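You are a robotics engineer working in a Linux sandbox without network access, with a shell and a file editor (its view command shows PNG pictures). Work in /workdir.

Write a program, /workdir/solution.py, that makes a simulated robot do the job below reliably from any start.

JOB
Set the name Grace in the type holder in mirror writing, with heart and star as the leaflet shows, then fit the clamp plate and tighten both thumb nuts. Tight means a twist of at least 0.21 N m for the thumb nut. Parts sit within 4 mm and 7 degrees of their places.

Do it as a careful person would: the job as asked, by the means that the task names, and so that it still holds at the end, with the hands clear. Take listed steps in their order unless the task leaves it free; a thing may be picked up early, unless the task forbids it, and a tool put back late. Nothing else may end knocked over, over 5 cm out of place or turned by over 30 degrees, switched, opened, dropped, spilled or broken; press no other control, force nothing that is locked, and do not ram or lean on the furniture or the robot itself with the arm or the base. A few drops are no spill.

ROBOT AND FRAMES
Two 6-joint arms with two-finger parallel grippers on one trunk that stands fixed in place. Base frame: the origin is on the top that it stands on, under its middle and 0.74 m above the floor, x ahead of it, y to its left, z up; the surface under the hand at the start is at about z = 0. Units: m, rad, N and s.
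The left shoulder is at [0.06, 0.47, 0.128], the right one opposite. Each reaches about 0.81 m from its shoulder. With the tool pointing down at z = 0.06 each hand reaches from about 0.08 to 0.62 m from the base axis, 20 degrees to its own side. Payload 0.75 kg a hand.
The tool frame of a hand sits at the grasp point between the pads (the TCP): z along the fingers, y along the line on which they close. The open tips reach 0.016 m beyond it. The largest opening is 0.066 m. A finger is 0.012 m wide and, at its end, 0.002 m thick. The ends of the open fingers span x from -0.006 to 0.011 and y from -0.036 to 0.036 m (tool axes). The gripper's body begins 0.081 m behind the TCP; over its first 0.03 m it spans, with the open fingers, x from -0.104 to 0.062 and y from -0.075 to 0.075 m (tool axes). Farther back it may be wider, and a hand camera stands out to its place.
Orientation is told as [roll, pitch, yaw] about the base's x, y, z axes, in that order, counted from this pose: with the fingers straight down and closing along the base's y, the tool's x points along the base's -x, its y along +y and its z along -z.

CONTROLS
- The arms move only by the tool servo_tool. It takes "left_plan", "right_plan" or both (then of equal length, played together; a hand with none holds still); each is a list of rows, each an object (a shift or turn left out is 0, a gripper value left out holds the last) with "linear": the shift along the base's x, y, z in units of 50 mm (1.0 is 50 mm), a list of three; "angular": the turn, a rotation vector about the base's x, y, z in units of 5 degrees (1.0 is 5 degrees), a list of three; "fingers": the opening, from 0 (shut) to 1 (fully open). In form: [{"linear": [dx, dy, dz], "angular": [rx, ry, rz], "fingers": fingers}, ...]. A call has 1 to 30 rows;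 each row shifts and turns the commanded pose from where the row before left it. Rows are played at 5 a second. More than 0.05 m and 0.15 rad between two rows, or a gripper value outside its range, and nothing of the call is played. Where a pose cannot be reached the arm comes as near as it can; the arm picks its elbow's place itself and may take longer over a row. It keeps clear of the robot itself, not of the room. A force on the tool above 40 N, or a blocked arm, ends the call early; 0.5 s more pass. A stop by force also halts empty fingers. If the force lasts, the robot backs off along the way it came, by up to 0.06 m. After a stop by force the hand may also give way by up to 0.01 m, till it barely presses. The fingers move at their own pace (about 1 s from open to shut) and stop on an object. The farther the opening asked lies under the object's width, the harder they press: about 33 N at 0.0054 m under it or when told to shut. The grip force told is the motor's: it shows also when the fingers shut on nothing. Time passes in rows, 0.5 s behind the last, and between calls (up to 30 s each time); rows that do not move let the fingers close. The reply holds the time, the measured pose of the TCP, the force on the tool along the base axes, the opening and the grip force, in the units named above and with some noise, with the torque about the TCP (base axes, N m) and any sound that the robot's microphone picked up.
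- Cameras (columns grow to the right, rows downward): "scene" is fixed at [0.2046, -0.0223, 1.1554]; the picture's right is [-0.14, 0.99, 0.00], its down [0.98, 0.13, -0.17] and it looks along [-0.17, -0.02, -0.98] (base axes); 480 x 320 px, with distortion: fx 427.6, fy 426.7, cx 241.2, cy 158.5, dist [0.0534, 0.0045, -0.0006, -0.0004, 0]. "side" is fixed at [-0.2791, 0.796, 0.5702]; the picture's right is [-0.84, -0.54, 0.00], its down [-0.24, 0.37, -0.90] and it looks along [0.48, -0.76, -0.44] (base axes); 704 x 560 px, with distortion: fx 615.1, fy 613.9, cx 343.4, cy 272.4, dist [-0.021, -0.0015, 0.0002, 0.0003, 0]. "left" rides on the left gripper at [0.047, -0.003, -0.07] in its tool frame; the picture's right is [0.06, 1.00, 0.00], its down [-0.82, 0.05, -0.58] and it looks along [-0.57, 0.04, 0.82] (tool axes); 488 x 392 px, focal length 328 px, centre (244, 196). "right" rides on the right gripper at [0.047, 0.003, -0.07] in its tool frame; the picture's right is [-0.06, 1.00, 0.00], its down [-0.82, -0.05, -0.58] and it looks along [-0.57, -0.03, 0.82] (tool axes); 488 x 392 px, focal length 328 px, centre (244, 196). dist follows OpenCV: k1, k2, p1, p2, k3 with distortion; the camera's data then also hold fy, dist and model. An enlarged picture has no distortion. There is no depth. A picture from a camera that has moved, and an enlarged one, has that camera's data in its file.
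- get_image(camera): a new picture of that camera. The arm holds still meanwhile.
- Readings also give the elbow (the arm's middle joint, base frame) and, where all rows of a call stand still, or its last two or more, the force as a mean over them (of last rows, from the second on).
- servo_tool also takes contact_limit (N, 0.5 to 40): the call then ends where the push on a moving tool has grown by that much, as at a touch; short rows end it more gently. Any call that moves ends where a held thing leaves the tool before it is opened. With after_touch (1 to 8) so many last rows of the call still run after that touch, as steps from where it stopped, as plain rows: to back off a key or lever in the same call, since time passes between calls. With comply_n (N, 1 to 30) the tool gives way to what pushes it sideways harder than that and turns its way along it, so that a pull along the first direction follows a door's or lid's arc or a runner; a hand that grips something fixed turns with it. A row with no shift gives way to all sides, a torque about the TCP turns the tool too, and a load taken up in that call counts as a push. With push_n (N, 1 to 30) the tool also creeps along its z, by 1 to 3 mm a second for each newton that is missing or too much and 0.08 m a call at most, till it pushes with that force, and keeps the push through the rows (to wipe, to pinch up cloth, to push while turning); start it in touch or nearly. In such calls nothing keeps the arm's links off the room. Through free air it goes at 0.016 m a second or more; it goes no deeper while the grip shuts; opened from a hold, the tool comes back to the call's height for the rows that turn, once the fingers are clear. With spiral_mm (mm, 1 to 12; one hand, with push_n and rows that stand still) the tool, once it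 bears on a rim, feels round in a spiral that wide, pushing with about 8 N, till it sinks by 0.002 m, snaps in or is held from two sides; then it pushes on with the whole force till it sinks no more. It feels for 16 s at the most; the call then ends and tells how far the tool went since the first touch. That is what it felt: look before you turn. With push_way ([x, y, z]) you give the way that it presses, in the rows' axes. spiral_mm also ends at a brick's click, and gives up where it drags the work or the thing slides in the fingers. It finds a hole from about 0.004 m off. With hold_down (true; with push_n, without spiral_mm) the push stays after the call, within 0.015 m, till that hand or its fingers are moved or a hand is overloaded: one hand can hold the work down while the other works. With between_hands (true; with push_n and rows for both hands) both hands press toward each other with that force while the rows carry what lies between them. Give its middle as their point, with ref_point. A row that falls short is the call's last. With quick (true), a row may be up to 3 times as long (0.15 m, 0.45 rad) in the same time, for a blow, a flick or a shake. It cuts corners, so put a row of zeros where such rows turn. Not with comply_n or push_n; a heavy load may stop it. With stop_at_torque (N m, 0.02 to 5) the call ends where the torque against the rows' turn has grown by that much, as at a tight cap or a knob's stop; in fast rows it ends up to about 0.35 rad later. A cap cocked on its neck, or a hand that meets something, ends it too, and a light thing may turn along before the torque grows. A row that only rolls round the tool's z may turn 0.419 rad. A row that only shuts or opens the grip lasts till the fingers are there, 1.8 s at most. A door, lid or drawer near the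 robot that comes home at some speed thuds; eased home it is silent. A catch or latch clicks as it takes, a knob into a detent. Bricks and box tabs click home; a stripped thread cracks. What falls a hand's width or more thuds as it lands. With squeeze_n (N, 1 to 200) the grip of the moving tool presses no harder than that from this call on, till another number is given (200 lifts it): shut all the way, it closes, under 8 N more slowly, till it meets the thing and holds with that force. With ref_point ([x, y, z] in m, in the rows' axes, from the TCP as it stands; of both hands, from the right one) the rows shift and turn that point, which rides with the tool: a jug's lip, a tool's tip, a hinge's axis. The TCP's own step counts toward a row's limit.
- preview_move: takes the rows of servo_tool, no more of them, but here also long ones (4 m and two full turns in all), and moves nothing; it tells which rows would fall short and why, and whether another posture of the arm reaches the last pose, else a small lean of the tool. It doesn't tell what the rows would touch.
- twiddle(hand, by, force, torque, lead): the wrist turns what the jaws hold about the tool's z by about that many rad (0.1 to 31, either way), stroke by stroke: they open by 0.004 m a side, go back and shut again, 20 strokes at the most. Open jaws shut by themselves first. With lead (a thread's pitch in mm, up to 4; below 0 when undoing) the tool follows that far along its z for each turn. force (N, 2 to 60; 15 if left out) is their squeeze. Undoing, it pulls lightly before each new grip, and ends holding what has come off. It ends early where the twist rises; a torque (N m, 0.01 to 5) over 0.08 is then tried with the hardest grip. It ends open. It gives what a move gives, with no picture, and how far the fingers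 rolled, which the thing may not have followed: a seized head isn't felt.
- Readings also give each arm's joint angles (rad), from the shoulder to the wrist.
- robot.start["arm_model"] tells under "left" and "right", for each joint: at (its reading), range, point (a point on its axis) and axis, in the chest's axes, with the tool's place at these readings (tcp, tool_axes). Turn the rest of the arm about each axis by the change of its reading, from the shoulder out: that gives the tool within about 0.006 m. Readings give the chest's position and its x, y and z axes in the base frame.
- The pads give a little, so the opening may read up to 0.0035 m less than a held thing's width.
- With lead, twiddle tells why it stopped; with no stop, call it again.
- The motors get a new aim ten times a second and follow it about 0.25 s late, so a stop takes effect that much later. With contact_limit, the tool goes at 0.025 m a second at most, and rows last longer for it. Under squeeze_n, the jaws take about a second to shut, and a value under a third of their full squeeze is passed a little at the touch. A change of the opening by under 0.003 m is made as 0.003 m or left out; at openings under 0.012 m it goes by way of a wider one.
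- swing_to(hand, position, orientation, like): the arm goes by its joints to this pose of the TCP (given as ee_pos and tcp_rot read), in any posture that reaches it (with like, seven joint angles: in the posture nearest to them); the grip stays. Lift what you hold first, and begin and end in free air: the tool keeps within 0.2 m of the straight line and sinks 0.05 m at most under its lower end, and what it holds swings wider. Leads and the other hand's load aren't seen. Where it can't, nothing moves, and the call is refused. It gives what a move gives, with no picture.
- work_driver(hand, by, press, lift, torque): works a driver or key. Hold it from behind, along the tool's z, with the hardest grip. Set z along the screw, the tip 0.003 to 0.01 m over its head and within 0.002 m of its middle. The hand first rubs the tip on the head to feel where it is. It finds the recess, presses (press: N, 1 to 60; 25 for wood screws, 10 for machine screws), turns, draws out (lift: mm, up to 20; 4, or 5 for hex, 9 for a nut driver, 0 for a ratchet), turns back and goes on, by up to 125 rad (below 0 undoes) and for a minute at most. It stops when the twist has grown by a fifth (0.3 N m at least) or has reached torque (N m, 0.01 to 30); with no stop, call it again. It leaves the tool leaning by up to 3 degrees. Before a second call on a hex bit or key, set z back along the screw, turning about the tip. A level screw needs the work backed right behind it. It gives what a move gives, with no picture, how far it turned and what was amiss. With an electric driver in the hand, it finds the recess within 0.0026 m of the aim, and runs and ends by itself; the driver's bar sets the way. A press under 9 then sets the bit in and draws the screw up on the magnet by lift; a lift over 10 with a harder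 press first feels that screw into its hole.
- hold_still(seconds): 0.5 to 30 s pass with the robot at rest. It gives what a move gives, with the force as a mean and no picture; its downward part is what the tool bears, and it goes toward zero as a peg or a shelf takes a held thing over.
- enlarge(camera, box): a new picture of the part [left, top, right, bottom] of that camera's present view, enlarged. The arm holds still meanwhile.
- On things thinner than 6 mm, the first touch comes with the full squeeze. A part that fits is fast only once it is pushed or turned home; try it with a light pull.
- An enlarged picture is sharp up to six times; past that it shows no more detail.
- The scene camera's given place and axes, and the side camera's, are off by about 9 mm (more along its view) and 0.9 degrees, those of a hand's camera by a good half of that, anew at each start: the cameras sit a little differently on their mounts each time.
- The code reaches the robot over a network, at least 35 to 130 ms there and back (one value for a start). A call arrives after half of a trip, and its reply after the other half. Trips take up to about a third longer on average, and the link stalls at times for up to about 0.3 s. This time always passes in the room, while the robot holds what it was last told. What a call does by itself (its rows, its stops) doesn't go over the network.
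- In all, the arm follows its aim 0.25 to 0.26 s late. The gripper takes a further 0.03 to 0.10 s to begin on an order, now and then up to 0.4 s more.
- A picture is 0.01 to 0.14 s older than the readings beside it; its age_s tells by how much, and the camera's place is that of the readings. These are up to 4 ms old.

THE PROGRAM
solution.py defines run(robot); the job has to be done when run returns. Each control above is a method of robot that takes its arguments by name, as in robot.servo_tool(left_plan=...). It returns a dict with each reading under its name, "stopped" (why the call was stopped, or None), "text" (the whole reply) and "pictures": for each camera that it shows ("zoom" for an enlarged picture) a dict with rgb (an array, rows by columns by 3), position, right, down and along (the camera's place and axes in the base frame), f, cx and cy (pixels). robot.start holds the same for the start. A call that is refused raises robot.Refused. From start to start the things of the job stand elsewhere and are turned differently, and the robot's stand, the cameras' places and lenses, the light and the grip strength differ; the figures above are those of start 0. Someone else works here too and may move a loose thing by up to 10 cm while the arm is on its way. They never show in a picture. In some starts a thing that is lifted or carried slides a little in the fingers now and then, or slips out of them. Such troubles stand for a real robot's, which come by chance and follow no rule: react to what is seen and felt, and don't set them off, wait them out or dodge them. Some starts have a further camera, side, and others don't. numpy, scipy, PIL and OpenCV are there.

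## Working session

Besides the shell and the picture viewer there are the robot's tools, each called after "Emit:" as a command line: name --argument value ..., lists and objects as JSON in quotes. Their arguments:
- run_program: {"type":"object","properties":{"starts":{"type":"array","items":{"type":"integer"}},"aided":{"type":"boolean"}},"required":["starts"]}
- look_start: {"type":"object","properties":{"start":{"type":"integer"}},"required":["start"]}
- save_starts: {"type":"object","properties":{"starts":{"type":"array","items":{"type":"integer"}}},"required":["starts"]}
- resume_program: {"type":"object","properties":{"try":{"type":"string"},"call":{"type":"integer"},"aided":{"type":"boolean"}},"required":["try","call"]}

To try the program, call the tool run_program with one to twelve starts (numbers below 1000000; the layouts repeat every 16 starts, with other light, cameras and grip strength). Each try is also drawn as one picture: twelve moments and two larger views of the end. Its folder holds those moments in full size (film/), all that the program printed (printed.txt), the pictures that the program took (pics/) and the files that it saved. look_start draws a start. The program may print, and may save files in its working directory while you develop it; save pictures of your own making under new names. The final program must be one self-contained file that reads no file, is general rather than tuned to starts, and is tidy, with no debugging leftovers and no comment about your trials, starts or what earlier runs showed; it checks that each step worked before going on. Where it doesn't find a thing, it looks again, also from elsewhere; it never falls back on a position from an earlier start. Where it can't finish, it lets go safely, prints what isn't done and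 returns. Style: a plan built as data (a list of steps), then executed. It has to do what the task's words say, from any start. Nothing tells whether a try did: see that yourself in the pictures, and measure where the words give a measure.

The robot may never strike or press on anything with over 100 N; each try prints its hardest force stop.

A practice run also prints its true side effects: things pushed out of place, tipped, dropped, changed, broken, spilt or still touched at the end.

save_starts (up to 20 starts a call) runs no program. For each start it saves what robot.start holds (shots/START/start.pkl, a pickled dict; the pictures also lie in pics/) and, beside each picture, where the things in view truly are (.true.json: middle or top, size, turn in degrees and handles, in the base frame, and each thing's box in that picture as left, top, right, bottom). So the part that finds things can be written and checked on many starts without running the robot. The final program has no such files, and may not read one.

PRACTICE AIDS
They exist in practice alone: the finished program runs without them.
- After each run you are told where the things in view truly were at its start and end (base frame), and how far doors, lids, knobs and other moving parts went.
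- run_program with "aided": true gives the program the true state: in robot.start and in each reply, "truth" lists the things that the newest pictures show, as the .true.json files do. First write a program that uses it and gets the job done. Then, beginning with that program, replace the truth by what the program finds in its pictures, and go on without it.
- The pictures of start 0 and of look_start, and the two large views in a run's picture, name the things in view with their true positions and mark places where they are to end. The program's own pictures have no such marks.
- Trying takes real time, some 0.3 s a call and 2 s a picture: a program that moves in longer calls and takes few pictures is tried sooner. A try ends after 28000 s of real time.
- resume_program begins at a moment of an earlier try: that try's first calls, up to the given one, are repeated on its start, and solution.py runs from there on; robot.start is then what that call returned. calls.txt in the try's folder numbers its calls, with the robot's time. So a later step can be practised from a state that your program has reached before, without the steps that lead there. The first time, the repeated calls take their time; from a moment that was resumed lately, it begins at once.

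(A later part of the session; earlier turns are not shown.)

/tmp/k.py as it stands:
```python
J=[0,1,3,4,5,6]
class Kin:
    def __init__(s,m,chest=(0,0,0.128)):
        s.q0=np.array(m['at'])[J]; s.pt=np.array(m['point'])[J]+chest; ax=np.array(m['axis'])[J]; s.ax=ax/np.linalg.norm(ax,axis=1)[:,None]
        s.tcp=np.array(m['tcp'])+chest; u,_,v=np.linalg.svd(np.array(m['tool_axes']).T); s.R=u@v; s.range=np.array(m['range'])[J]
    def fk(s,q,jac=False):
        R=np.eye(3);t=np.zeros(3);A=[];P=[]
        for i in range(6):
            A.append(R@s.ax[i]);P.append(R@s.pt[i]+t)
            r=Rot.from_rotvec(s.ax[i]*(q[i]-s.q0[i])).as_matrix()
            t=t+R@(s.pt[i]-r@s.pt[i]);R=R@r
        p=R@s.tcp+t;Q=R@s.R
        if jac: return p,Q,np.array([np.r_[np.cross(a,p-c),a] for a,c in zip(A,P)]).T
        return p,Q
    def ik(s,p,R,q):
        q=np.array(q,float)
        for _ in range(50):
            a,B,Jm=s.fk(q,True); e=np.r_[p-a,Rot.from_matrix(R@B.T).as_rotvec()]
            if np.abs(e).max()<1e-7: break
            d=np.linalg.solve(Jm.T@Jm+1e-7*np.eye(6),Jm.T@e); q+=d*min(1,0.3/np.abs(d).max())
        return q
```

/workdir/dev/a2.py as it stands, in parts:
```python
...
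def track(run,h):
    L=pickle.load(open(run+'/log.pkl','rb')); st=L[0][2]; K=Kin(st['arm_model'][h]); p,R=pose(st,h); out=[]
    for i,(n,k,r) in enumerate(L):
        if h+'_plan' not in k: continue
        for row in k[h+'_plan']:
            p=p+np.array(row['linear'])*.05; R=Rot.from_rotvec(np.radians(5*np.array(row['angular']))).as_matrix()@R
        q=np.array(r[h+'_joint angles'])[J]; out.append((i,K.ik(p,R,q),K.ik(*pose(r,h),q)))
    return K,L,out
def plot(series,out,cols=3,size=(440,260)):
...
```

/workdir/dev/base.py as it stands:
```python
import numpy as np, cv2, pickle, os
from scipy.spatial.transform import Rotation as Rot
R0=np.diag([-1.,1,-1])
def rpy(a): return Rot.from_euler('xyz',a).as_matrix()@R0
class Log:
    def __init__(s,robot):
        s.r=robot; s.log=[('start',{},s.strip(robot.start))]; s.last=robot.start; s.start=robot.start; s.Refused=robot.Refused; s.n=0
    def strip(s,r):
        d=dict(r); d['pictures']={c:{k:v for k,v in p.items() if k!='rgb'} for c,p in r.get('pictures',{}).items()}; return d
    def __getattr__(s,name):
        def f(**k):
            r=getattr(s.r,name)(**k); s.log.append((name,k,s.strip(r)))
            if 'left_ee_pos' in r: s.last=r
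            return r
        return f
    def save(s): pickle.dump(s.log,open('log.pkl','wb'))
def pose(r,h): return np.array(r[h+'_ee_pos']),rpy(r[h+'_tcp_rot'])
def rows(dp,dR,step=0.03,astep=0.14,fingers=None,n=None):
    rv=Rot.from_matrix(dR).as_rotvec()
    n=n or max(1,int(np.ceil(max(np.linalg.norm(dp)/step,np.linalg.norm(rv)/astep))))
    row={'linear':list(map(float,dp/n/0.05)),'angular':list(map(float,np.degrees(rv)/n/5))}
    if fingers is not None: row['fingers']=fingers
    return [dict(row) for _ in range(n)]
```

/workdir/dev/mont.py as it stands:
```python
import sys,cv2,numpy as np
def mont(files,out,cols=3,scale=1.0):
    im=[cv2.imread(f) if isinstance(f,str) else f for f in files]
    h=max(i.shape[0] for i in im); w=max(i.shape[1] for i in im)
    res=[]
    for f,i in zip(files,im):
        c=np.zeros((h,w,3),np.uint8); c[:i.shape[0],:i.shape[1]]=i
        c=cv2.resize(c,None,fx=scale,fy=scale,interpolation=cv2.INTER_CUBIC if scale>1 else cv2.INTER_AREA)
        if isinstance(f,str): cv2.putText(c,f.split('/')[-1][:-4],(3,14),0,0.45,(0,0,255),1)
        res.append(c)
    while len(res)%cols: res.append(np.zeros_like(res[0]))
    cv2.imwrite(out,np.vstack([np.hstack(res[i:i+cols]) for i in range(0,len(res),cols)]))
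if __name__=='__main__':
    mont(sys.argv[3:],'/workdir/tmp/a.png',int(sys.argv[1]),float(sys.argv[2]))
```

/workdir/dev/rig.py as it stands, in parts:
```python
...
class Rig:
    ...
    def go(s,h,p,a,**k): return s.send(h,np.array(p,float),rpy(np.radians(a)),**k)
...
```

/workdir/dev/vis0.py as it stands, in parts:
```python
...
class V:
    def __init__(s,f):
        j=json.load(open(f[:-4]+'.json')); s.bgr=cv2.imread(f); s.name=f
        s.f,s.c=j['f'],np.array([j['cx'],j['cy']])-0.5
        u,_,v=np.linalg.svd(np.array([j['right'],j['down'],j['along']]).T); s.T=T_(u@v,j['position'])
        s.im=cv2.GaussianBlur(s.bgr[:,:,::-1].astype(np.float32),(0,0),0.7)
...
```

View /workdir/tmp/a.png

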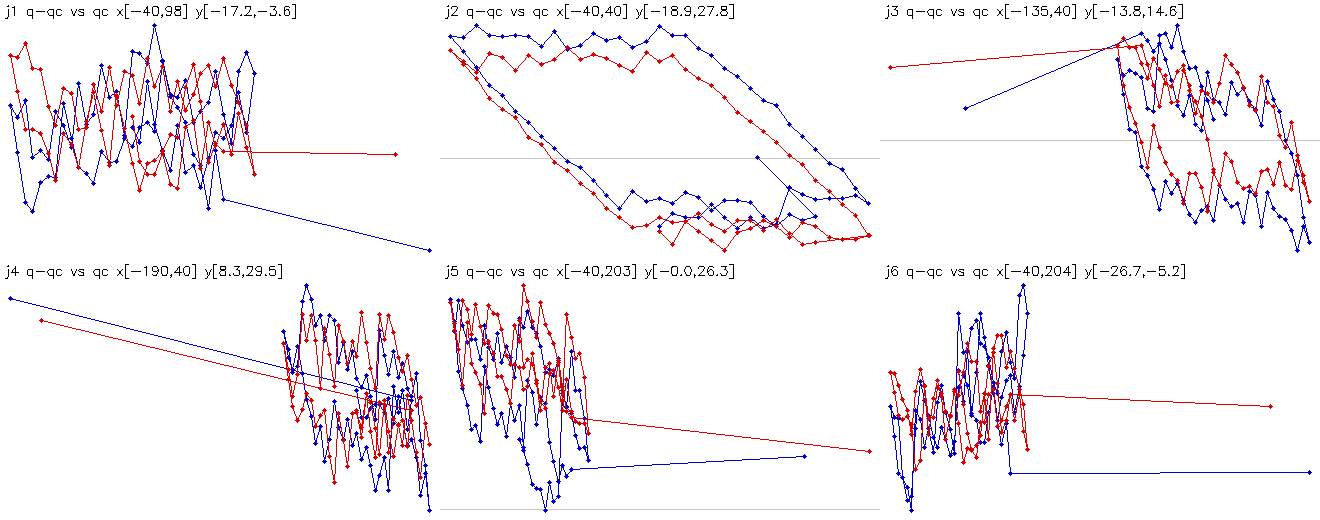

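```bash
cd /workdir; cat > dev/a3.py <<'E'
import sys;sys.path.insert(0,'dev')
from a2 import *
np.set_printoptions(precision=1,suppress=True,linewidth=200)
K,L,O=track('runs/007_start14','right'); O=O[2:78]
S=[]
E=np.array([np.r_[K.fk(o[2])[0]-K.fk(o[1])[0],Rot.from_matrix(K.fk(o[2])[1]@K.fk(o[1])[1].T).as_rotvec()] for o in O])*1e3
u=np.array([np.cos(.9),np.sin(.9)]); t=np.arange(len(E))
S.append(('radial,tang,z mm',[(t,E[:,:2]@u),(t,E[:,:2]@[-u[1],u[0]]),(t,E[:,2])])); S.append(('rot mrad',[(t,E[:,3]),(t,E[:,4]),(t,E[:,5])]))
D=np.array([o[2]-o[1] for o in O])*1e3; S.append(('j1 j4 j6',[(t,D[:,0]),(t,D[:,3]),(t,D[:,5])]))
R=[r for n,k,r in L if 'left_ee_pos' in r][5:]; P=np.array([r['left_ee_pos'] for r in R]); P=(P-P[0])*1e3; t=np.array([r['time'] for r in R])
S.append(('idle left pos',[(t,P[:,i]) for i in range(3)]))
P=np.array([r['left_tcp_rot'] for r in R])*1e3; S.append(('idle left rot',[(t,P[:,i]) for i in range(3)]))
P=np.array([r['left_ft_force'] for r in R]); S.append(('idle left F',[(t,P[:,i]) for i in range(3)]))
plot(S,'tmp/a.png',size=(480,280))
print(np.corrcoef(np.diff(D,axis=0).T).round(2))
for i,(n,k,r) in enumerate(L[-40:]):
    if n=='hold_still': print((np.array(r['right_ee_pos'])-L[-40:][i-1][2]['right_ee_pos'])*1e3 if 'right_ee_pos' in L[-40:][i-1][2] else '',r['right_ft_force'],r['right_mean force'])
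E
python3 dev/a3.py
```

```text
[[ 1.  -0.1 -0.  -0.5 -0.   0.7]
 [-0.1  1.  -0.7  0.2  0.6  0.1]
 [-0.  -0.7  1.  -0.1 -0.9 -0.2]
 [-0.5  0.2 -0.1  1.   0.1 -0.3]
 [-0.   0.6 -0.9  0.1  1.   0.2]
 [ 0.7  0.1 -0.2 -0.3  0.2  1. ]]
[-0.4 -1.1 -0.1] [3.5, 1.8, 0.6] [3.34, 3.02, 0.33]
[-0.1 -0.1 -0.1] [3.2, 2.5, 0.6] [3.7, 2.68, 0.17]
[0.  0.2 0.4] [-3.3, -2.7, -1.8] [-3.39, -2.86, -1.49]
[ 0.  -0.9 -0.1] [2.7, 1.7, 1.3] [3.82, 2.34, 1.29]
[ 0.   0.4 -1.3] [0.4, 0.6, 2.0] [0.89, 0.64, 1.96]
[0.1 0.3 0.1] [-2.1, -2.2, 0.5] [-3.03, -1.51, -1.05]
[-0.1 -0.6 -0.5] [3.4, 2.5, 0.0] [3.59, 2.71, 0.57]
[-0.2 -0.2 -0.3] [3.7, 1.7, 1.4] [4.01, 1.81, 0.41]
[ 0.1 -0.2 -0.1] [2.7, 1.3, 1.7] [2.94, 2.3, 0.98]
[-0.2 -0.1  0.1] [4.4, 2.3, -0.7] [4.01, 2.57, 0.64]
[ 0.   0.1 -0.2] [0.5, -0.5, 0.6] [0.14, -0.12, 1.58]
[0.1 0.4 0.2] [-2.8, -1.9, -1.6] [-2.85, -2.01, -0.71]
[-0.2  0.2  0. ] [-0.9, 0.1, -0.5] [0.19, -0.19, -0.17]
```

View /workdir/tmp/a.png

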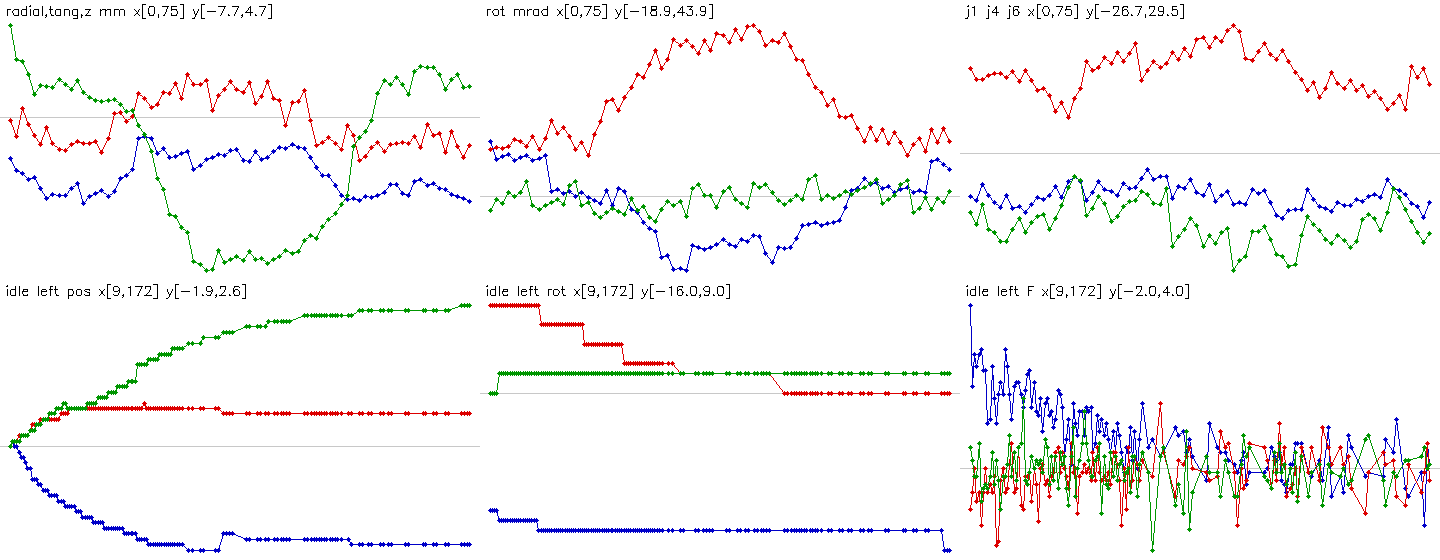

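```bash
cd /workdir; cat > dev/e5.py <<'E'
def run(robot):
    g=Rig(robot)
    g.go('right',[.3,-.17,.15],[0,0,90])
    p=np.array([.3,-.17,.1]); g.go('right',p,[0,0,90])
    for d,n in (([0,0,0],10),([.0002,0,0],60),([0,0,0],10),([-.0002,0,0],60),([0,0,-.0005],40),([0,.0002,0],50)):
        for i in range(n): p=p+d; g.go('right',p,[0,0,90])
    g.rb.save()
E
cat dev/base.py /tmp/k.py dev/rig.py dev/e5.py > solution.py
```

```text
(no output)
```

Emit:
run_program --starts '[14]'

```text
start 14: the program ran to its end; ended at 178 s after 232 calls; force stops 0; side effects: none; picture: runs/009_start14/film.png
truly, at the start (base frame, m): star type middle [0.179, 0.005, 0.017], turned -88.0 degrees; letter e type middle [0.226, 0.118, 0.017], turned -91.0 degrees; letter c type middle [0.283, 0.01, 0.017], turned -88.0 degrees; letter a type middle [0.278, 0.12, 0.017], turned -91.0 degrees; letter r type middle [0.174, 0.115, 0.017], turned -91.0 degrees; letter g type middle [0.228, 0.063, 0.017], turned -85.0 degrees; heart type middle [0.176, 0.06, 0.017], turned -85.0 degrees; clamp plate middle [0.427, -0.072, 0.003], turned 95.0 degrees; thumb nut middle [0.122, -0.114, 0.008], turned -29.0 degrees; thumb nut middle [0.132, -0.359, 0.008], turned 171.0 degrees; type holder middle [0.3, -0.263, 0.024], turned -90.0 degrees; letter b type middle [0.28, 0.065, 0.017], turned -85.0 degrees; type case middle [0.228, 0.063, 0.004], turned -88.0 degrees; letter k type middle [0.231, 0.008, 0.017], turned -88.0 degrees; plate rest middle [0.41, -0.37, 0.007], turned -90.0 degrees; leaflet middle [0.627, -0.191, 0.133], turned -86.0 degrees
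truly, at the end (base frame, m): star type middle [0.179, 0.005, 0.017], turned -88.0 degrees; letter e type middle [0.226, 0.118, 0.017], turned -91.0 degrees; letter c type middle [0.283, 0.01, 0.017], turned -88.0 degrees; letter a type middle [0.278, 0.12, 0.017], turned -91.0 degrees; letter r type middle [0.174, 0.115, 0.017], turned -91.0 degrees; letter g type middle [0.228, 0.063, 0.017], turned -85.0 degrees; heart type middle [0.176, 0.06, 0.017], turned -85.0 degrees; clamp plate middle [0.427, -0.072, 0.003], turned 95.0 degrees; thumb nut middle [0.122, -0.114, 0.008], turned -29.0 degrees; thumb nut middle [0.132, -0.359, 0.008], turned 171.0 degrees; type holder middle [0.3, -0.263, 0.024], turned -90.0 degrees; letter k type middle [0.231, 0.008, 0.017], turned -88.0 degrees; letter b type middle [0.28, 0.065, 0.017], turned -85.0 degrees; plate rest middle [0.41, -0.37, 0.007], turned -90.0 degrees; type case middle [0.228, 0.063, 0.004], turned -88.0 degrees; leaflet middle [0.627, -0.191, 0.133], turned -86.0 degrees
```

```bash
cd /workdir; cat > dev/a4.py <<'E'
import sys,glob;sys.path.insert(0,'dev')
from a2 import *
K,L,O=track(sorted(glob.glob('runs/*'))[-1],'right'); O=O[1:]
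t=np.arange(len(O)); S=[]
for i in range(3):
    a=np.array([K.fk(o[1])[0][i] for o in O]);b=np.array([K.fk(o[2])[0][i] for o in O]); S.append(('xyz'[i],[(t,(a-a[0])*1e3),(t,(b-a[0])*1e3)]))
for i in range(6):
    a=np.array([o[1][i] for o in O]);b=np.array([o[2][i] for o in O]); S.append((f'j{i+1}',[(t,(a-a[0])*1e3),(t,(b-a[0])*1e3)]))
plot(S,'tmp/a.png',size=(500,280))
E
python3 dev/a4.py
```

```text
(no output)
```

View /workdir/tmp/a.png

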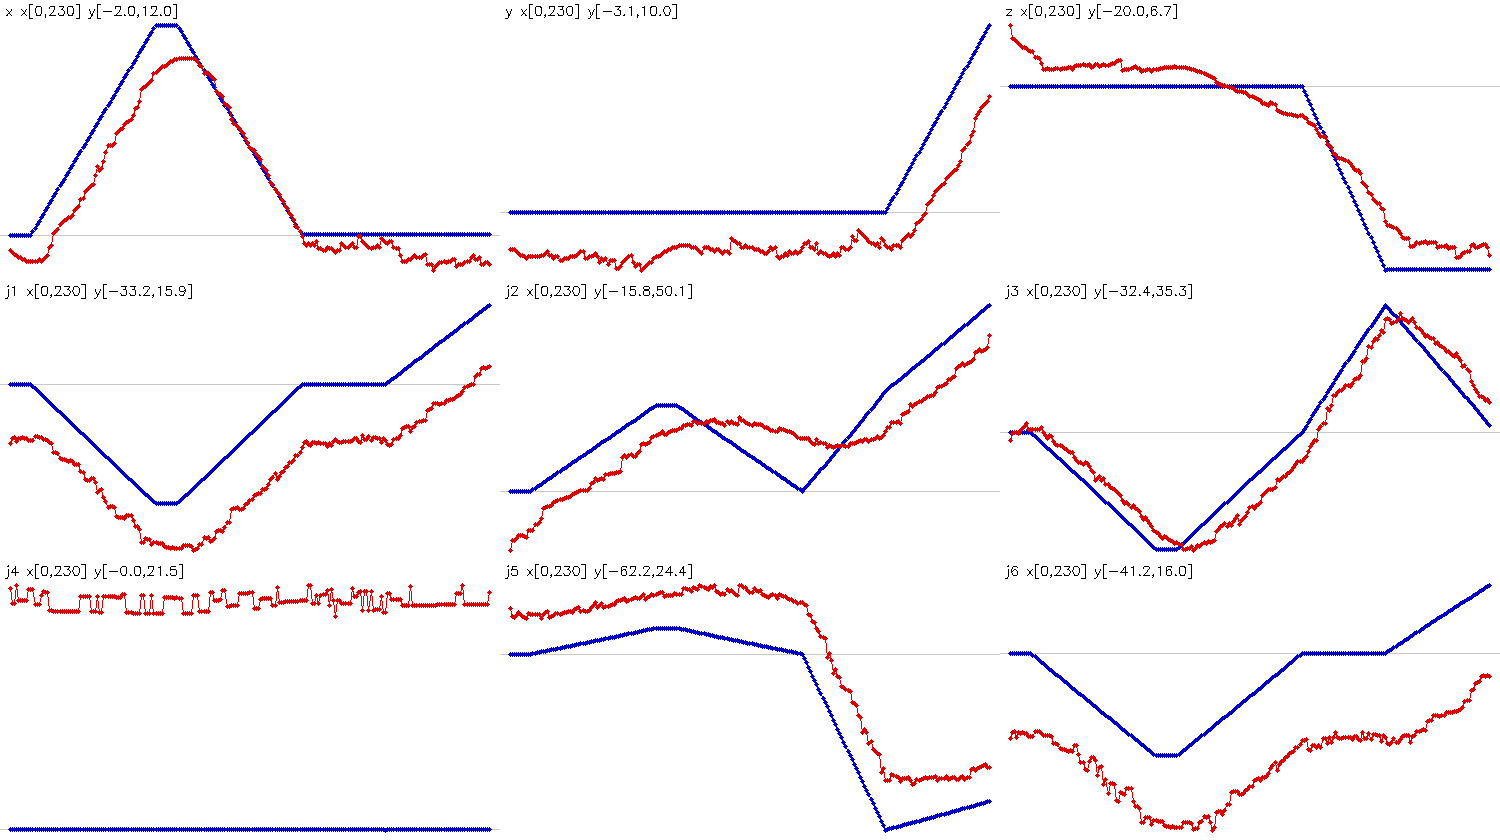

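```bash
cd /workdir; mkdir -p src
cat > src/10_geometry.py <<'E'
import math
from collections import namedtuple

import cv2
import numpy as np
from scipy.spatial.transform import Rotation

MM = 1e-3
DEG = math.pi / 180
X, Y, Z = np.eye(3)


# ------------------------------------------------------------------ poses (4 x 4 matrices)

def frame(turn=np.eye(3), place=(0, 0, 0)):
    pose = np.eye(4)
    pose[:3, :3], pose[:3, 3] = turn, place
    return pose


def shift(x=0.0, y=0.0, z=0.0):
    return frame(place=(x, y, z))


def spin(axis, angle):
    return frame(Rotation.from_rotvec(np.multiply(axis, angle)).as_matrix())


def level(place, yaw):
    """The pose of something that stands upright."""
    return shift(*place) @ spin(Z, yaw)


def twist(step):
    """The pose made of a shift and a rotation vector."""
    return frame(Rotation.from_rotvec(step[3:]).as_matrix(), step[:3])


def untwist(pose):
    return np.r_[pose[:3, 3], Rotation.from_matrix(pose[:3, :3]).as_rotvec()]


def invert(pose):
    return frame(pose[:3, :3].T, -pose[:3, :3].T @ pose[:3, 3])


def apply(pose, points):
    return np.asarray(points) @ pose[:3, :3].T + pose[:3, 3]


def gap(start, end):
    """Shift and rotation vector from one pose to another, along the outer axes."""
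    return np.r_[end[:3, 3] - start[:3, 3], Rotation.from_matrix(end[:3, :3] @ start[:3, :3].T).as_rotvec()]


def moved(pose, step):
    """The pose after a shift and a turn along the outer axes."""
    return frame(Rotation.from_rotvec(step[3:]).as_matrix() @ pose[:3, :3], pose[:3, 3] + step[:3])


def squared(axes):
    """The rotation matrix nearest to these three axes."""
    u, _, v = np.linalg.svd(np.transpose(axes))
    return u @ v


def yaw_of(pose):
    return math.atan2(pose[1, 0], pose[0, 0])


def tilt_of(pose):
    return math.acos(np.clip(pose[2, 2], -1, 1))


def unit(vectors):
    return vectors / (np.linalg.norm(vectors, axis=-1, keepdims=True) + 1e-12)


def spread(xyz, rpy):
    """Six standard deviations from millimetres and degrees."""
    return np.r_[np.multiply(xyz, MM) * np.ones(3), np.multiply(rpy, DEG) * np.ones(3)]

E
cat > src/20_shapes.py <<'E'

# ------------------------------------------------------------------ edge models

# An edge is a row of sample points. Each holds its place, the normals of the two faces that meet there, the mix
# of colours that rises across it toward the second normal (zero: any change), and whether it shows only as outline.
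ANY, DARK, BRIGHT = np.zeros(3), np.ones(3) / 1.7, -np.ones(3) / 1.7
BRASS, INLAY = np.array([0, 0, 1.0]), np.array([0.8, 0.6, 0])


def edge(start, end, first, second, tone, outline, pitch):
    count = max(1, round(math.dist(start, end) / pitch))
    places = np.linspace(start, end, 2 * count + 1)[1::2]
    return np.c_[places, np.tile(np.r_[first, second, tone, outline], (count, 1))]


def sides_of(polygon):
    """Ends and outward normal of each side of a counter-clockwise polygon."""
    for a, b in zip(polygon, np.roll(polygon, -1, axis=0)):
        yield a, b, unit(np.array([b[1] - a[1], a[0] - b[0], 0]))


def rim(polygon, z, tone, pitch, outline=False, face=Z):
    return np.vstack([edge((*a, z), (*b, z), face, out, tone, outline, pitch) for a, b, out in sides_of(polygon)])


def uprights(polygon, low, high, tone, pitch):
    sides = list(sides_of(polygon))
    return np.vstack([edge((*a, low), (*a, high), before[2], out, tone, True, pitch)
                      for before, (a, _, out) in zip(np.roll(np.array(sides, object), 1, axis=0), sides)])


def prism(polygon, low, high, tone, pitch):
    """The outline of an upright prism."""
    return np.vstack([rim(polygon, high, tone, pitch, True), rim(polygon, low, tone, pitch, True, -Z),
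                      uprights(polygon, low, high, tone, pitch)])


def bore(polygon, low, high, tone, pitch):
    """The outline of a hole through a slab."""
    return np.vstack([rim(polygon[::-1], high, tone, pitch, True), rim(polygon[::-1], low, tone, pitch, True, -Z)])


def oblong(length, width):
    return np.array([(-1, -1), (1, -1), (1, 1), (-1, 1)]) * (length / 2, width / 2)


def ring(radius, x=0.0, corners=24):
    angles = np.arange(corners) * 2 * math.pi / corners
    return np.c_[x + radius * np.cos(angles), radius * np.sin(angles)]


def block(length, width, low, high, x=0.0, y=0.0):
    return np.array([(x - length / 2, y - width / 2, low), (x + length / 2, y + width / 2, high)])


def walls(outer, inner, low, high):
    """Four blocks round an oblong opening."""
    end, side = (outer[0] - inner[0]) / 2, (outer[1] - inner[1]) / 2
    return ([block(end, outer[1], low, high, x=s * (inner[0] + end) / 2) for s in (-1, 1)]
            + [block(outer[0], side, low, high, y=s * (inner[1] + side) / 2) for s in (-1, 1)])


def screened(points, eye, blocks):
    """Which points lie behind one of the blocks, seen from the eye."""
    if not len(blocks):
        return np.zeros(len(points), bool)
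    ray = eye - points
    ray = np.where(abs(ray) < 1e-9, 1e-9, ray)[:, None]
    low, high = (blocks[:, 0] + 0.15 * MM - points[:, None]) / ray, (blocks[:, 1] - 0.15 * MM - points[:, None]) / ray
    enter, leave = np.minimum(low, high).max(2), np.maximum(low, high).min(2)
    return ((enter < leave) & (leave > 0) & (enter < 1)).any(1)


class Shape:
    """A thing's edges and solid blocks in its own frame; `top` is the level at which it is searched for."""

    def __init__(self, edges, blocks=(), top=0.0, grain=MM):
        table = np.vstack(edges)
        self.points, self.first, self.second, self.tone = (table[:, i:i + 3] for i in (0, 3, 6, 9))
        self.outline = table[:, 12] > 0
        self.ways = unit(np.cross(self.first, self.second))
        self.blocks, self.top, self.grain = np.array(blocks), top, grain
        self.radius = np.linalg.norm(self.points[:, :2], axis=1).max()

    def visible(self, eye):
        """The indices of the edge points that show from the eye."""
        ray = eye - self.points
        one, two = (self.first * ray).sum(1) > 0, (self.second * ray).sum(1) > 0
        index = np.flatnonzero(np.where(self.outline, one != two, one | two))
        return index[~screened(self.points[index], eye, self.blocks)]

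E
cat > src/30_vision.py <<'E'

# ------------------------------------------------------------------ pictures

Fit = namedtuple("Fit", "pose share count information")


class View:
    """One picture as a pinhole camera. Poses given to it are in that camera's frame."""

    def __init__(self, shot):
        self.rgb, self.focal = shot["rgb"], shot["f"]
        self.centre = np.array([shot["cx"], shot["cy"]]) - 0.5
        if "dist" in shot:
            lens = [np.array([[shot["f"], 0, self.centre[0]], [0, f, self.centre[1]], [0, 0, 1]])
                    for f in (shot["fy"], shot["f"])]
            self.rgb = cv2.undistort(self.rgb, lens[0], np.array(shot["dist"], float), None, lens[1])
        self.told = frame(squared([shot["right"], shot["down"], shot["along"]]), shot["position"])
        self.image = cv2.GaussianBlur(self.rgb.astype(np.float32), (0, 0), 0.8)
        self.clear = np.zeros(self.rgb.shape[:2], np.uint8)
        self.clear[3:-3, 3:-3] = 1

    def project(self, points):
        return points[..., :2] / np.maximum(points[..., 2:], 5 * MM) * self.focal + self.centre

    def blank(self, points):
        """Leave out the part of the picture that a convex body covers."""
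        hull = cv2.convexHull(np.clip(self.project(points), -2e4, 2e4).astype(np.int32))
        cv2.fillConvexPoly(self.clear, hull, 0)
        cv2.polylines(self.clear, [hull], True, 0, 7)

    def sample(self, pixels, layer=None):
        pixels = np.clip(pixels, -9, 9999).astype(np.float32)
        return cv2.remap(self.image if layer is None else layer, pixels[..., 0], pixels[..., 1], cv2.INTER_LINEAR)

    def shows(self, pixels):
        cells = np.clip(np.round(pixels), 0, np.array(self.clear.shape[::-1]) - 1).astype(int)
        return self.clear[cells[..., 1], cells[..., 0]] > 0

    def trace(self, shape, pose, screens=()):
        """Index, pixel and outward normal of each edge point of the shape that this picture should show."""
        eye = invert(pose)[:3, 3]
        index = shape.visible(eye)
        points = apply(pose, shape.points[index])
        keep = self.shows(self.project(points))
        for other, place in screens:
            keep &= ~screened(apply(invert(place), points), invert(place)[:3, 3], other.blocks)
        index, points = index[keep], points[keep]
        across = np.cross(shape.points[index] - eye, shape.ways[index])
        across *= np.sign((across * shape.second[index]).sum(1))[:, None]
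        return index, self.project(points), unit((across @ pose[:3, :3].T)[:, :2])

    def edges_near(self, pixels, normals, tones, reach):
        """How far along each normal the clearest edge lies, and its strength."""
        steps = np.arange(-reach - 1, reach + 1.1, 0.5)
        line = pixels[:, None] + normals[:, None] * steps[:, None]
        aside = normals[:, None, ::-1] * (1.5, -1.5)
        colours = sum(self.sample(line + k * aside) for k in (-1, 0, 1)) / 3
        rise = colours[:, 2:] - colours[:, :-2]
        strength = np.where(tones.any(1)[:, None], np.einsum("ijk,ik->ij", rise, tones), np.linalg.norm(rise, axis=2))
        strength = strength / (colours.mean((1, 2))[:, None] + 40) * self.shows(line[:, 1:-1])
        before, peak, after = strength[:, :-2], strength[:, 1:-1], strength[:, 2:]
        merit = np.sqrt(np.maximum(peak, 0)) * (peak >= before) * (peak >= after)
        best = np.arange(len(pixels)), (merit * np.exp(-0.5 * (steps[2:-2] / reach) ** 2)).argmax(1)
        bend = np.minimum(before[best] - 2 * peak[best] + after[best], -1e-9)
        return steps[2:-2][best[1]] + np.clip((before[best] - after[best]) / bend / 4, -0.5, 0.5), merit[best] ** 2

    def flatten(self, plane, size, grain):
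        """The picture as it lies on the xy plane of a frame, and where it is clear."""
        cells = [(np.arange(n) - (n - 1) / 2) * grain for n in size]
        x, y = np.meshgrid(*cells)
        points = apply(plane, np.dstack([x, y, 0 * x]))
        pixels = self.project(points)
        blur = 0.4 * grain * self.focal / np.linalg.norm(plane[:3, 3])
        image = cv2.GaussianBlur(self.image, (0, 0), blur) if blur > 0.7 else self.image
        return self.sample(pixels, image), self.shows(pixels) & (points[..., 2] > 0)


FAINTEST_EDGE = 0.018


def fit(shape, views, guess, doubt, screens=(), reach=1.5 * MM, start=None):
    """Lay the shape's edges on those of the pictures. `doubt` spreads about the guess along the shape's own axes;
    `screens` are (shape, pose) pairs of things that may stand in front; `reach` is how far off the start may be."""
    pose = guess if start is None else start
    for stage in (1, 0.6, 0.35, 0.2, 0.1, 0):
        sights, expected = [], 0
        for view in views:
            index, pixels, normals = view.trace(shape, pose, screens)
            if len(index):
                span = np.clip(stage * reach * view.focal / np.median(apply(pose, shape.points[index])[:, 2]), 2, 30)
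                offset, strength = view.edges_near(pixels, normals, shape.tone[index], round(span))
                found = strength > FAINTEST_EDGE
                lines = (normals * (pixels + normals * offset[:, None] - view.centre)).sum(1)
                weight = np.minimum(strength / (4 * FAINTEST_EDGE), 1)
                sights.append(np.c_[shape.points[index], normals * view.focal, lines, weight, 0 * lines + span][found])
                expected += len(index)
        if sum(map(len, sights)) < 12:
            return Fit(guess, 0.0, 0, np.zeros((6, 6)))
        own, normals, lines, weight, span = np.split(np.vstack(sights), [3, 5, 6, 7], axis=1)
        for narrowing in (1, 0.6, 0.4, 0.3):
            points = apply(pose, own)
            along = (normals * points[:, :2]).sum(1, keepdims=True) / points[:, 2:]
            slope = np.c_[normals, -along] / points[:, 2:] @ pose[:3, :3]
            slope, miss = np.c_[slope, np.cross(own, slope)], lines - along
            trust = weight / (1 + (miss / (narrowing * span)) ** 2) ** 2 * min(1, 100 / len(own)) / (span / 2) ** 2
            information = slope.T @ (trust * slope)
            pull = (slope * trust * miss).sum(0) - untwist(invert(guess) @ pose) / doubt ** 2
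            pose = pose @ twist(np.linalg.solve(information + np.diag(doubt ** -2.0), pull))
    count = int((abs(miss) < 1).sum())
    return Fit(pose, count / expected, count, information)


def edge_maps(colours, clear):
    """Direction of the edges in a flattened picture: as rise of brightness, and doubled for edges of any kind."""
    gx, gy = (cv2.Sobel(np.log(colours + 20), cv2.CV_32F, *order) / 8 for order in ((1, 0), (0, 1)))
    rise = np.dstack([gx.mean(2), gy.mean(2)])
    doubled = np.dstack([(gx * gx - gy * gy).mean(2), (2 * gx * gy).mean(2)])
    maps = np.dstack([rise / (np.linalg.norm(rise, axis=2, keepdims=True) + 0.04),
                      doubled / (np.linalg.norm(doubled, axis=2, keepdims=True) + 0.02 ** 2)])
    return maps * cv2.erode(clear.astype(np.uint8), np.ones((3, 3), np.uint8))[..., None]


def search(shape, view, guess, radius, variants, screens=(), keep=6):
    """The poses that match best when the variants of the guess slide over its plane by up to the radius."""
    plane = guess @ shift(z=shape.top)
    half = math.ceil(1.15 * shape.radius / shape.grain)
    slide = math.ceil(radius / shape.grain)
    maps = edge_maps(*view.flatten(plane, (2 * (half + slide) + 1,) * 2, shape.grain))
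    eye, peaks = invert(plane)[:3, 3], []
    for pose in variants:
        index = shape.visible(invert(pose)[:3, 3])
        index = index[shape.points[index, 2] > shape.top - 0.3 * shape.radius]
        for other, place in screens:
            index = index[~screened(apply(invert(place) @ pose, shape.points[index]), invert(place)[:3, 3], other.blocks)]
        onto = invert(plane) @ pose
        rays = apply(onto, shape.points[index]) - eye
        across = np.cross(rays, shape.ways[index] @ onto[:3, :3].T)
        nx, ny = unit(across[:, :2] * np.sign((across * (shape.second[index] @ onto[:3, :3].T)).sum(1))[:, None]).T
        sign = np.sign(shape.tone[index].sum(1))
        marks = np.c_[sign * nx, sign * ny, (sign == 0) * (nx * nx - ny * ny), (sign == 0) * 2 * nx * ny]
        cells = np.round((eye - rays * eye[2] / rays[:, 2:])[:, :2] / shape.grain).astype(int) + half
        inside = ((cells >= 0) & (cells <= 2 * half)).all(1)
        stencil = np.zeros((2 * half + 1, 2 * half + 1, 4), np.float32)
        np.add.at(stencil, (cells[inside, 1], cells[inside, 0]), marks[inside] / max(len(index), 1))
        scores = cv2.matchTemplate(maps, cv2.GaussianBlur(stencil, (0, 0), 0.7), cv2.TM_CCORR)
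        for _ in range(2):
            _, score, _, cell = cv2.minMaxLoc(scores)
            peaks.append((score, plane @ shift(*(np.subtract(cell, slide) * shape.grain)) @ onto))
            cv2.circle(scores, cell, 4, -1, -1)
    return sorted(peaks, key=lambda peak: -peak[0])[:keep]


def variants_of(shape, guess, turn, rise):
    """The guess turned about its z by up to `turn` and moved along the line of sight by up to `rise`."""
    def steps(limit, step):
        count = math.ceil(limit / step - 0.5)
        return np.linspace(-limit, limit, 2 * count + 1) if count > 0 else [0.0]
    fineness = 2.2 * shape.grain / shape.radius
    top = apply(guess, shape.top * Z)
    return [shift(*(unit(top) * depth)) @ guess @ spin(Z, angle)
            for angle in steps(turn, fineness) for depth in steps(rise, fineness * np.linalg.norm(top))]

E
cat > dev/lib.py <<'E'
import sys,os,glob,json,pickle,time
sys.path.insert(0,'/workdir/dev')
for _f in sorted(glob.glob('/workdir/src/*.py')): exec(compile(open(_f).read(),_f,'exec'))
from mont import mont
np.set_printoptions(precision=2,suppress=True,linewidth=200)
def shot(f):
    j=json.load(open(f[:-4]+'.json')); j['rgb']=np.ascontiguousarray(cv2.imread(f)[:,:,::-1]); return j
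def load(f):
    v=View(shot(f)); v.name=f; return v
def draw(v,items,scale=1,text='',screens=()):
    im=cv2.resize(np.ascontiguousarray(v.rgb[:,:,::-1]),None,fx=scale,fy=scale,interpolation=cv2.INTER_CUBIC)
    for k,(sh,pose) in enumerate(items):
        _,px,n=v.trace(sh,pose,screens)
        for u in px: cv2.circle(im,tuple(np.round(((u+.5)*scale-.5)*16).astype(int)),11,[(0,0,255),(0,255,0),(255,0,255),(255,255,0)][k%4],-1,cv2.LINE_AA,4)
    cv2.putText(im,text,(3,im.shape[0]-6),0,.45,(0,255,255),1); return im
def mmdeg(v): return np.r_[v[:3]*1e3,np.degrees(v[3:])]
E
cat > dev/f1.py <<'E'
from lib import *
from scipy.optimize import least_squares
import base
def nominal(st,h):
    p,R=base.pose(st,h); return invert(View(st['pictures'][h]).told)@frame(R,p)
S=[pickle.load(open(f'shots/{s}/start.pkl','rb')) for s in range(36)]
N={h:twist(np.mean([untwist(invert(nominal(S[0],h))@nominal(st,h)) for st in S],0)) for h in('left','right')}
N={h:nominal(S[0],h)@N[h] for h in N}
for h in N: print(h,np.round(untwist(invert(N[h])),5))
d='runs/006_start14/pics/'
obs=[('090_zoom',.0659,[(53,81),(60,130),(0,272),(0,89)],[(421,105),(408,152),(485,392),(488,124)]),
('099_zoom',.03,[(155,86),(157,134),(84,392),(0,127)],[(322,98),(315,146),(363,392),(488,163)]),
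('089_left',.0659,[(131,118),(135,147),(26,392),(0,149)],[(350,133),(343,160),(417,392),(488,175)]),
('098_left',.03,[(192,122),(193,151),(128,392),(0,172)],[(292,128),(288,157),(325,392),(434,194)])]
def pts(g,o,s):
    P=g.reshape(5,3).copy(); P[:,1]=s*(o/2+P[:,1]); return P
g0=np.array([[.008,0,.016],[-.004,0,.016],[-.015,.001,-.04],[.008,.0015,.016],[.02,.025,-.03]]).ravel()
def res(x):
    T=N['left']@twist(x[15:]); r=list(x[15:]*[300,300,300,100,100,100])+list((x[:15]-g0)*np.where(np.isin(np.arange(15),[8,14]),1e4,20))
    for f,o,Lp,Rp in obs:
        v=load(d+f+'.png') if f not in C else C[f]; C[f]=v
        for s,U in((-1,Lp),(1,Rp)):
            u=v.project(apply(T,pts(x[:15],o,s))); U=np.array(U,float)
            cr=lambda a,b,p:((b-a)[0]*(p-a)[1]-(b-a)[1]*(p-a)[0])/np.linalg.norm(b-a)
            r+=list(u[0]-U[0])+list(u[1]-U[1])+[cr(u[1],u[2],U[2]),cr(u[3],u[4],U[3]),cr(u[3],u[4],U[0])*.3]
    return np.array(r)
C={}
s=least_squares(res,np.r_[g0,np.zeros(6)],x_scale=1e-3); print(s.x[:15].reshape(5,3)*1e3,mmdeg(s.x[15:]),np.abs(s.fun[21:]).max())
pickle.dump((N,s.x),open('tmp/f1.pkl','wb'))
E
python3 dev/f1.py
```

```text
left [ 0.05 -0.   -0.07 -0.49 -0.46  1.46]
right [ 0.05  0.   -0.07 -0.47 -0.5   1.57]
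[[  7.85  -0.01  23.41]
 [ -2.37   0.3   24.53]
 [-20.41   4.55 -40.  ]
 [  9.32   3.51  17.39]
 [ 16.09  31.9  -30.  ]] [-0.02 -1.    0.11 -0.53  0.    0.26] 7.178871772257992
```

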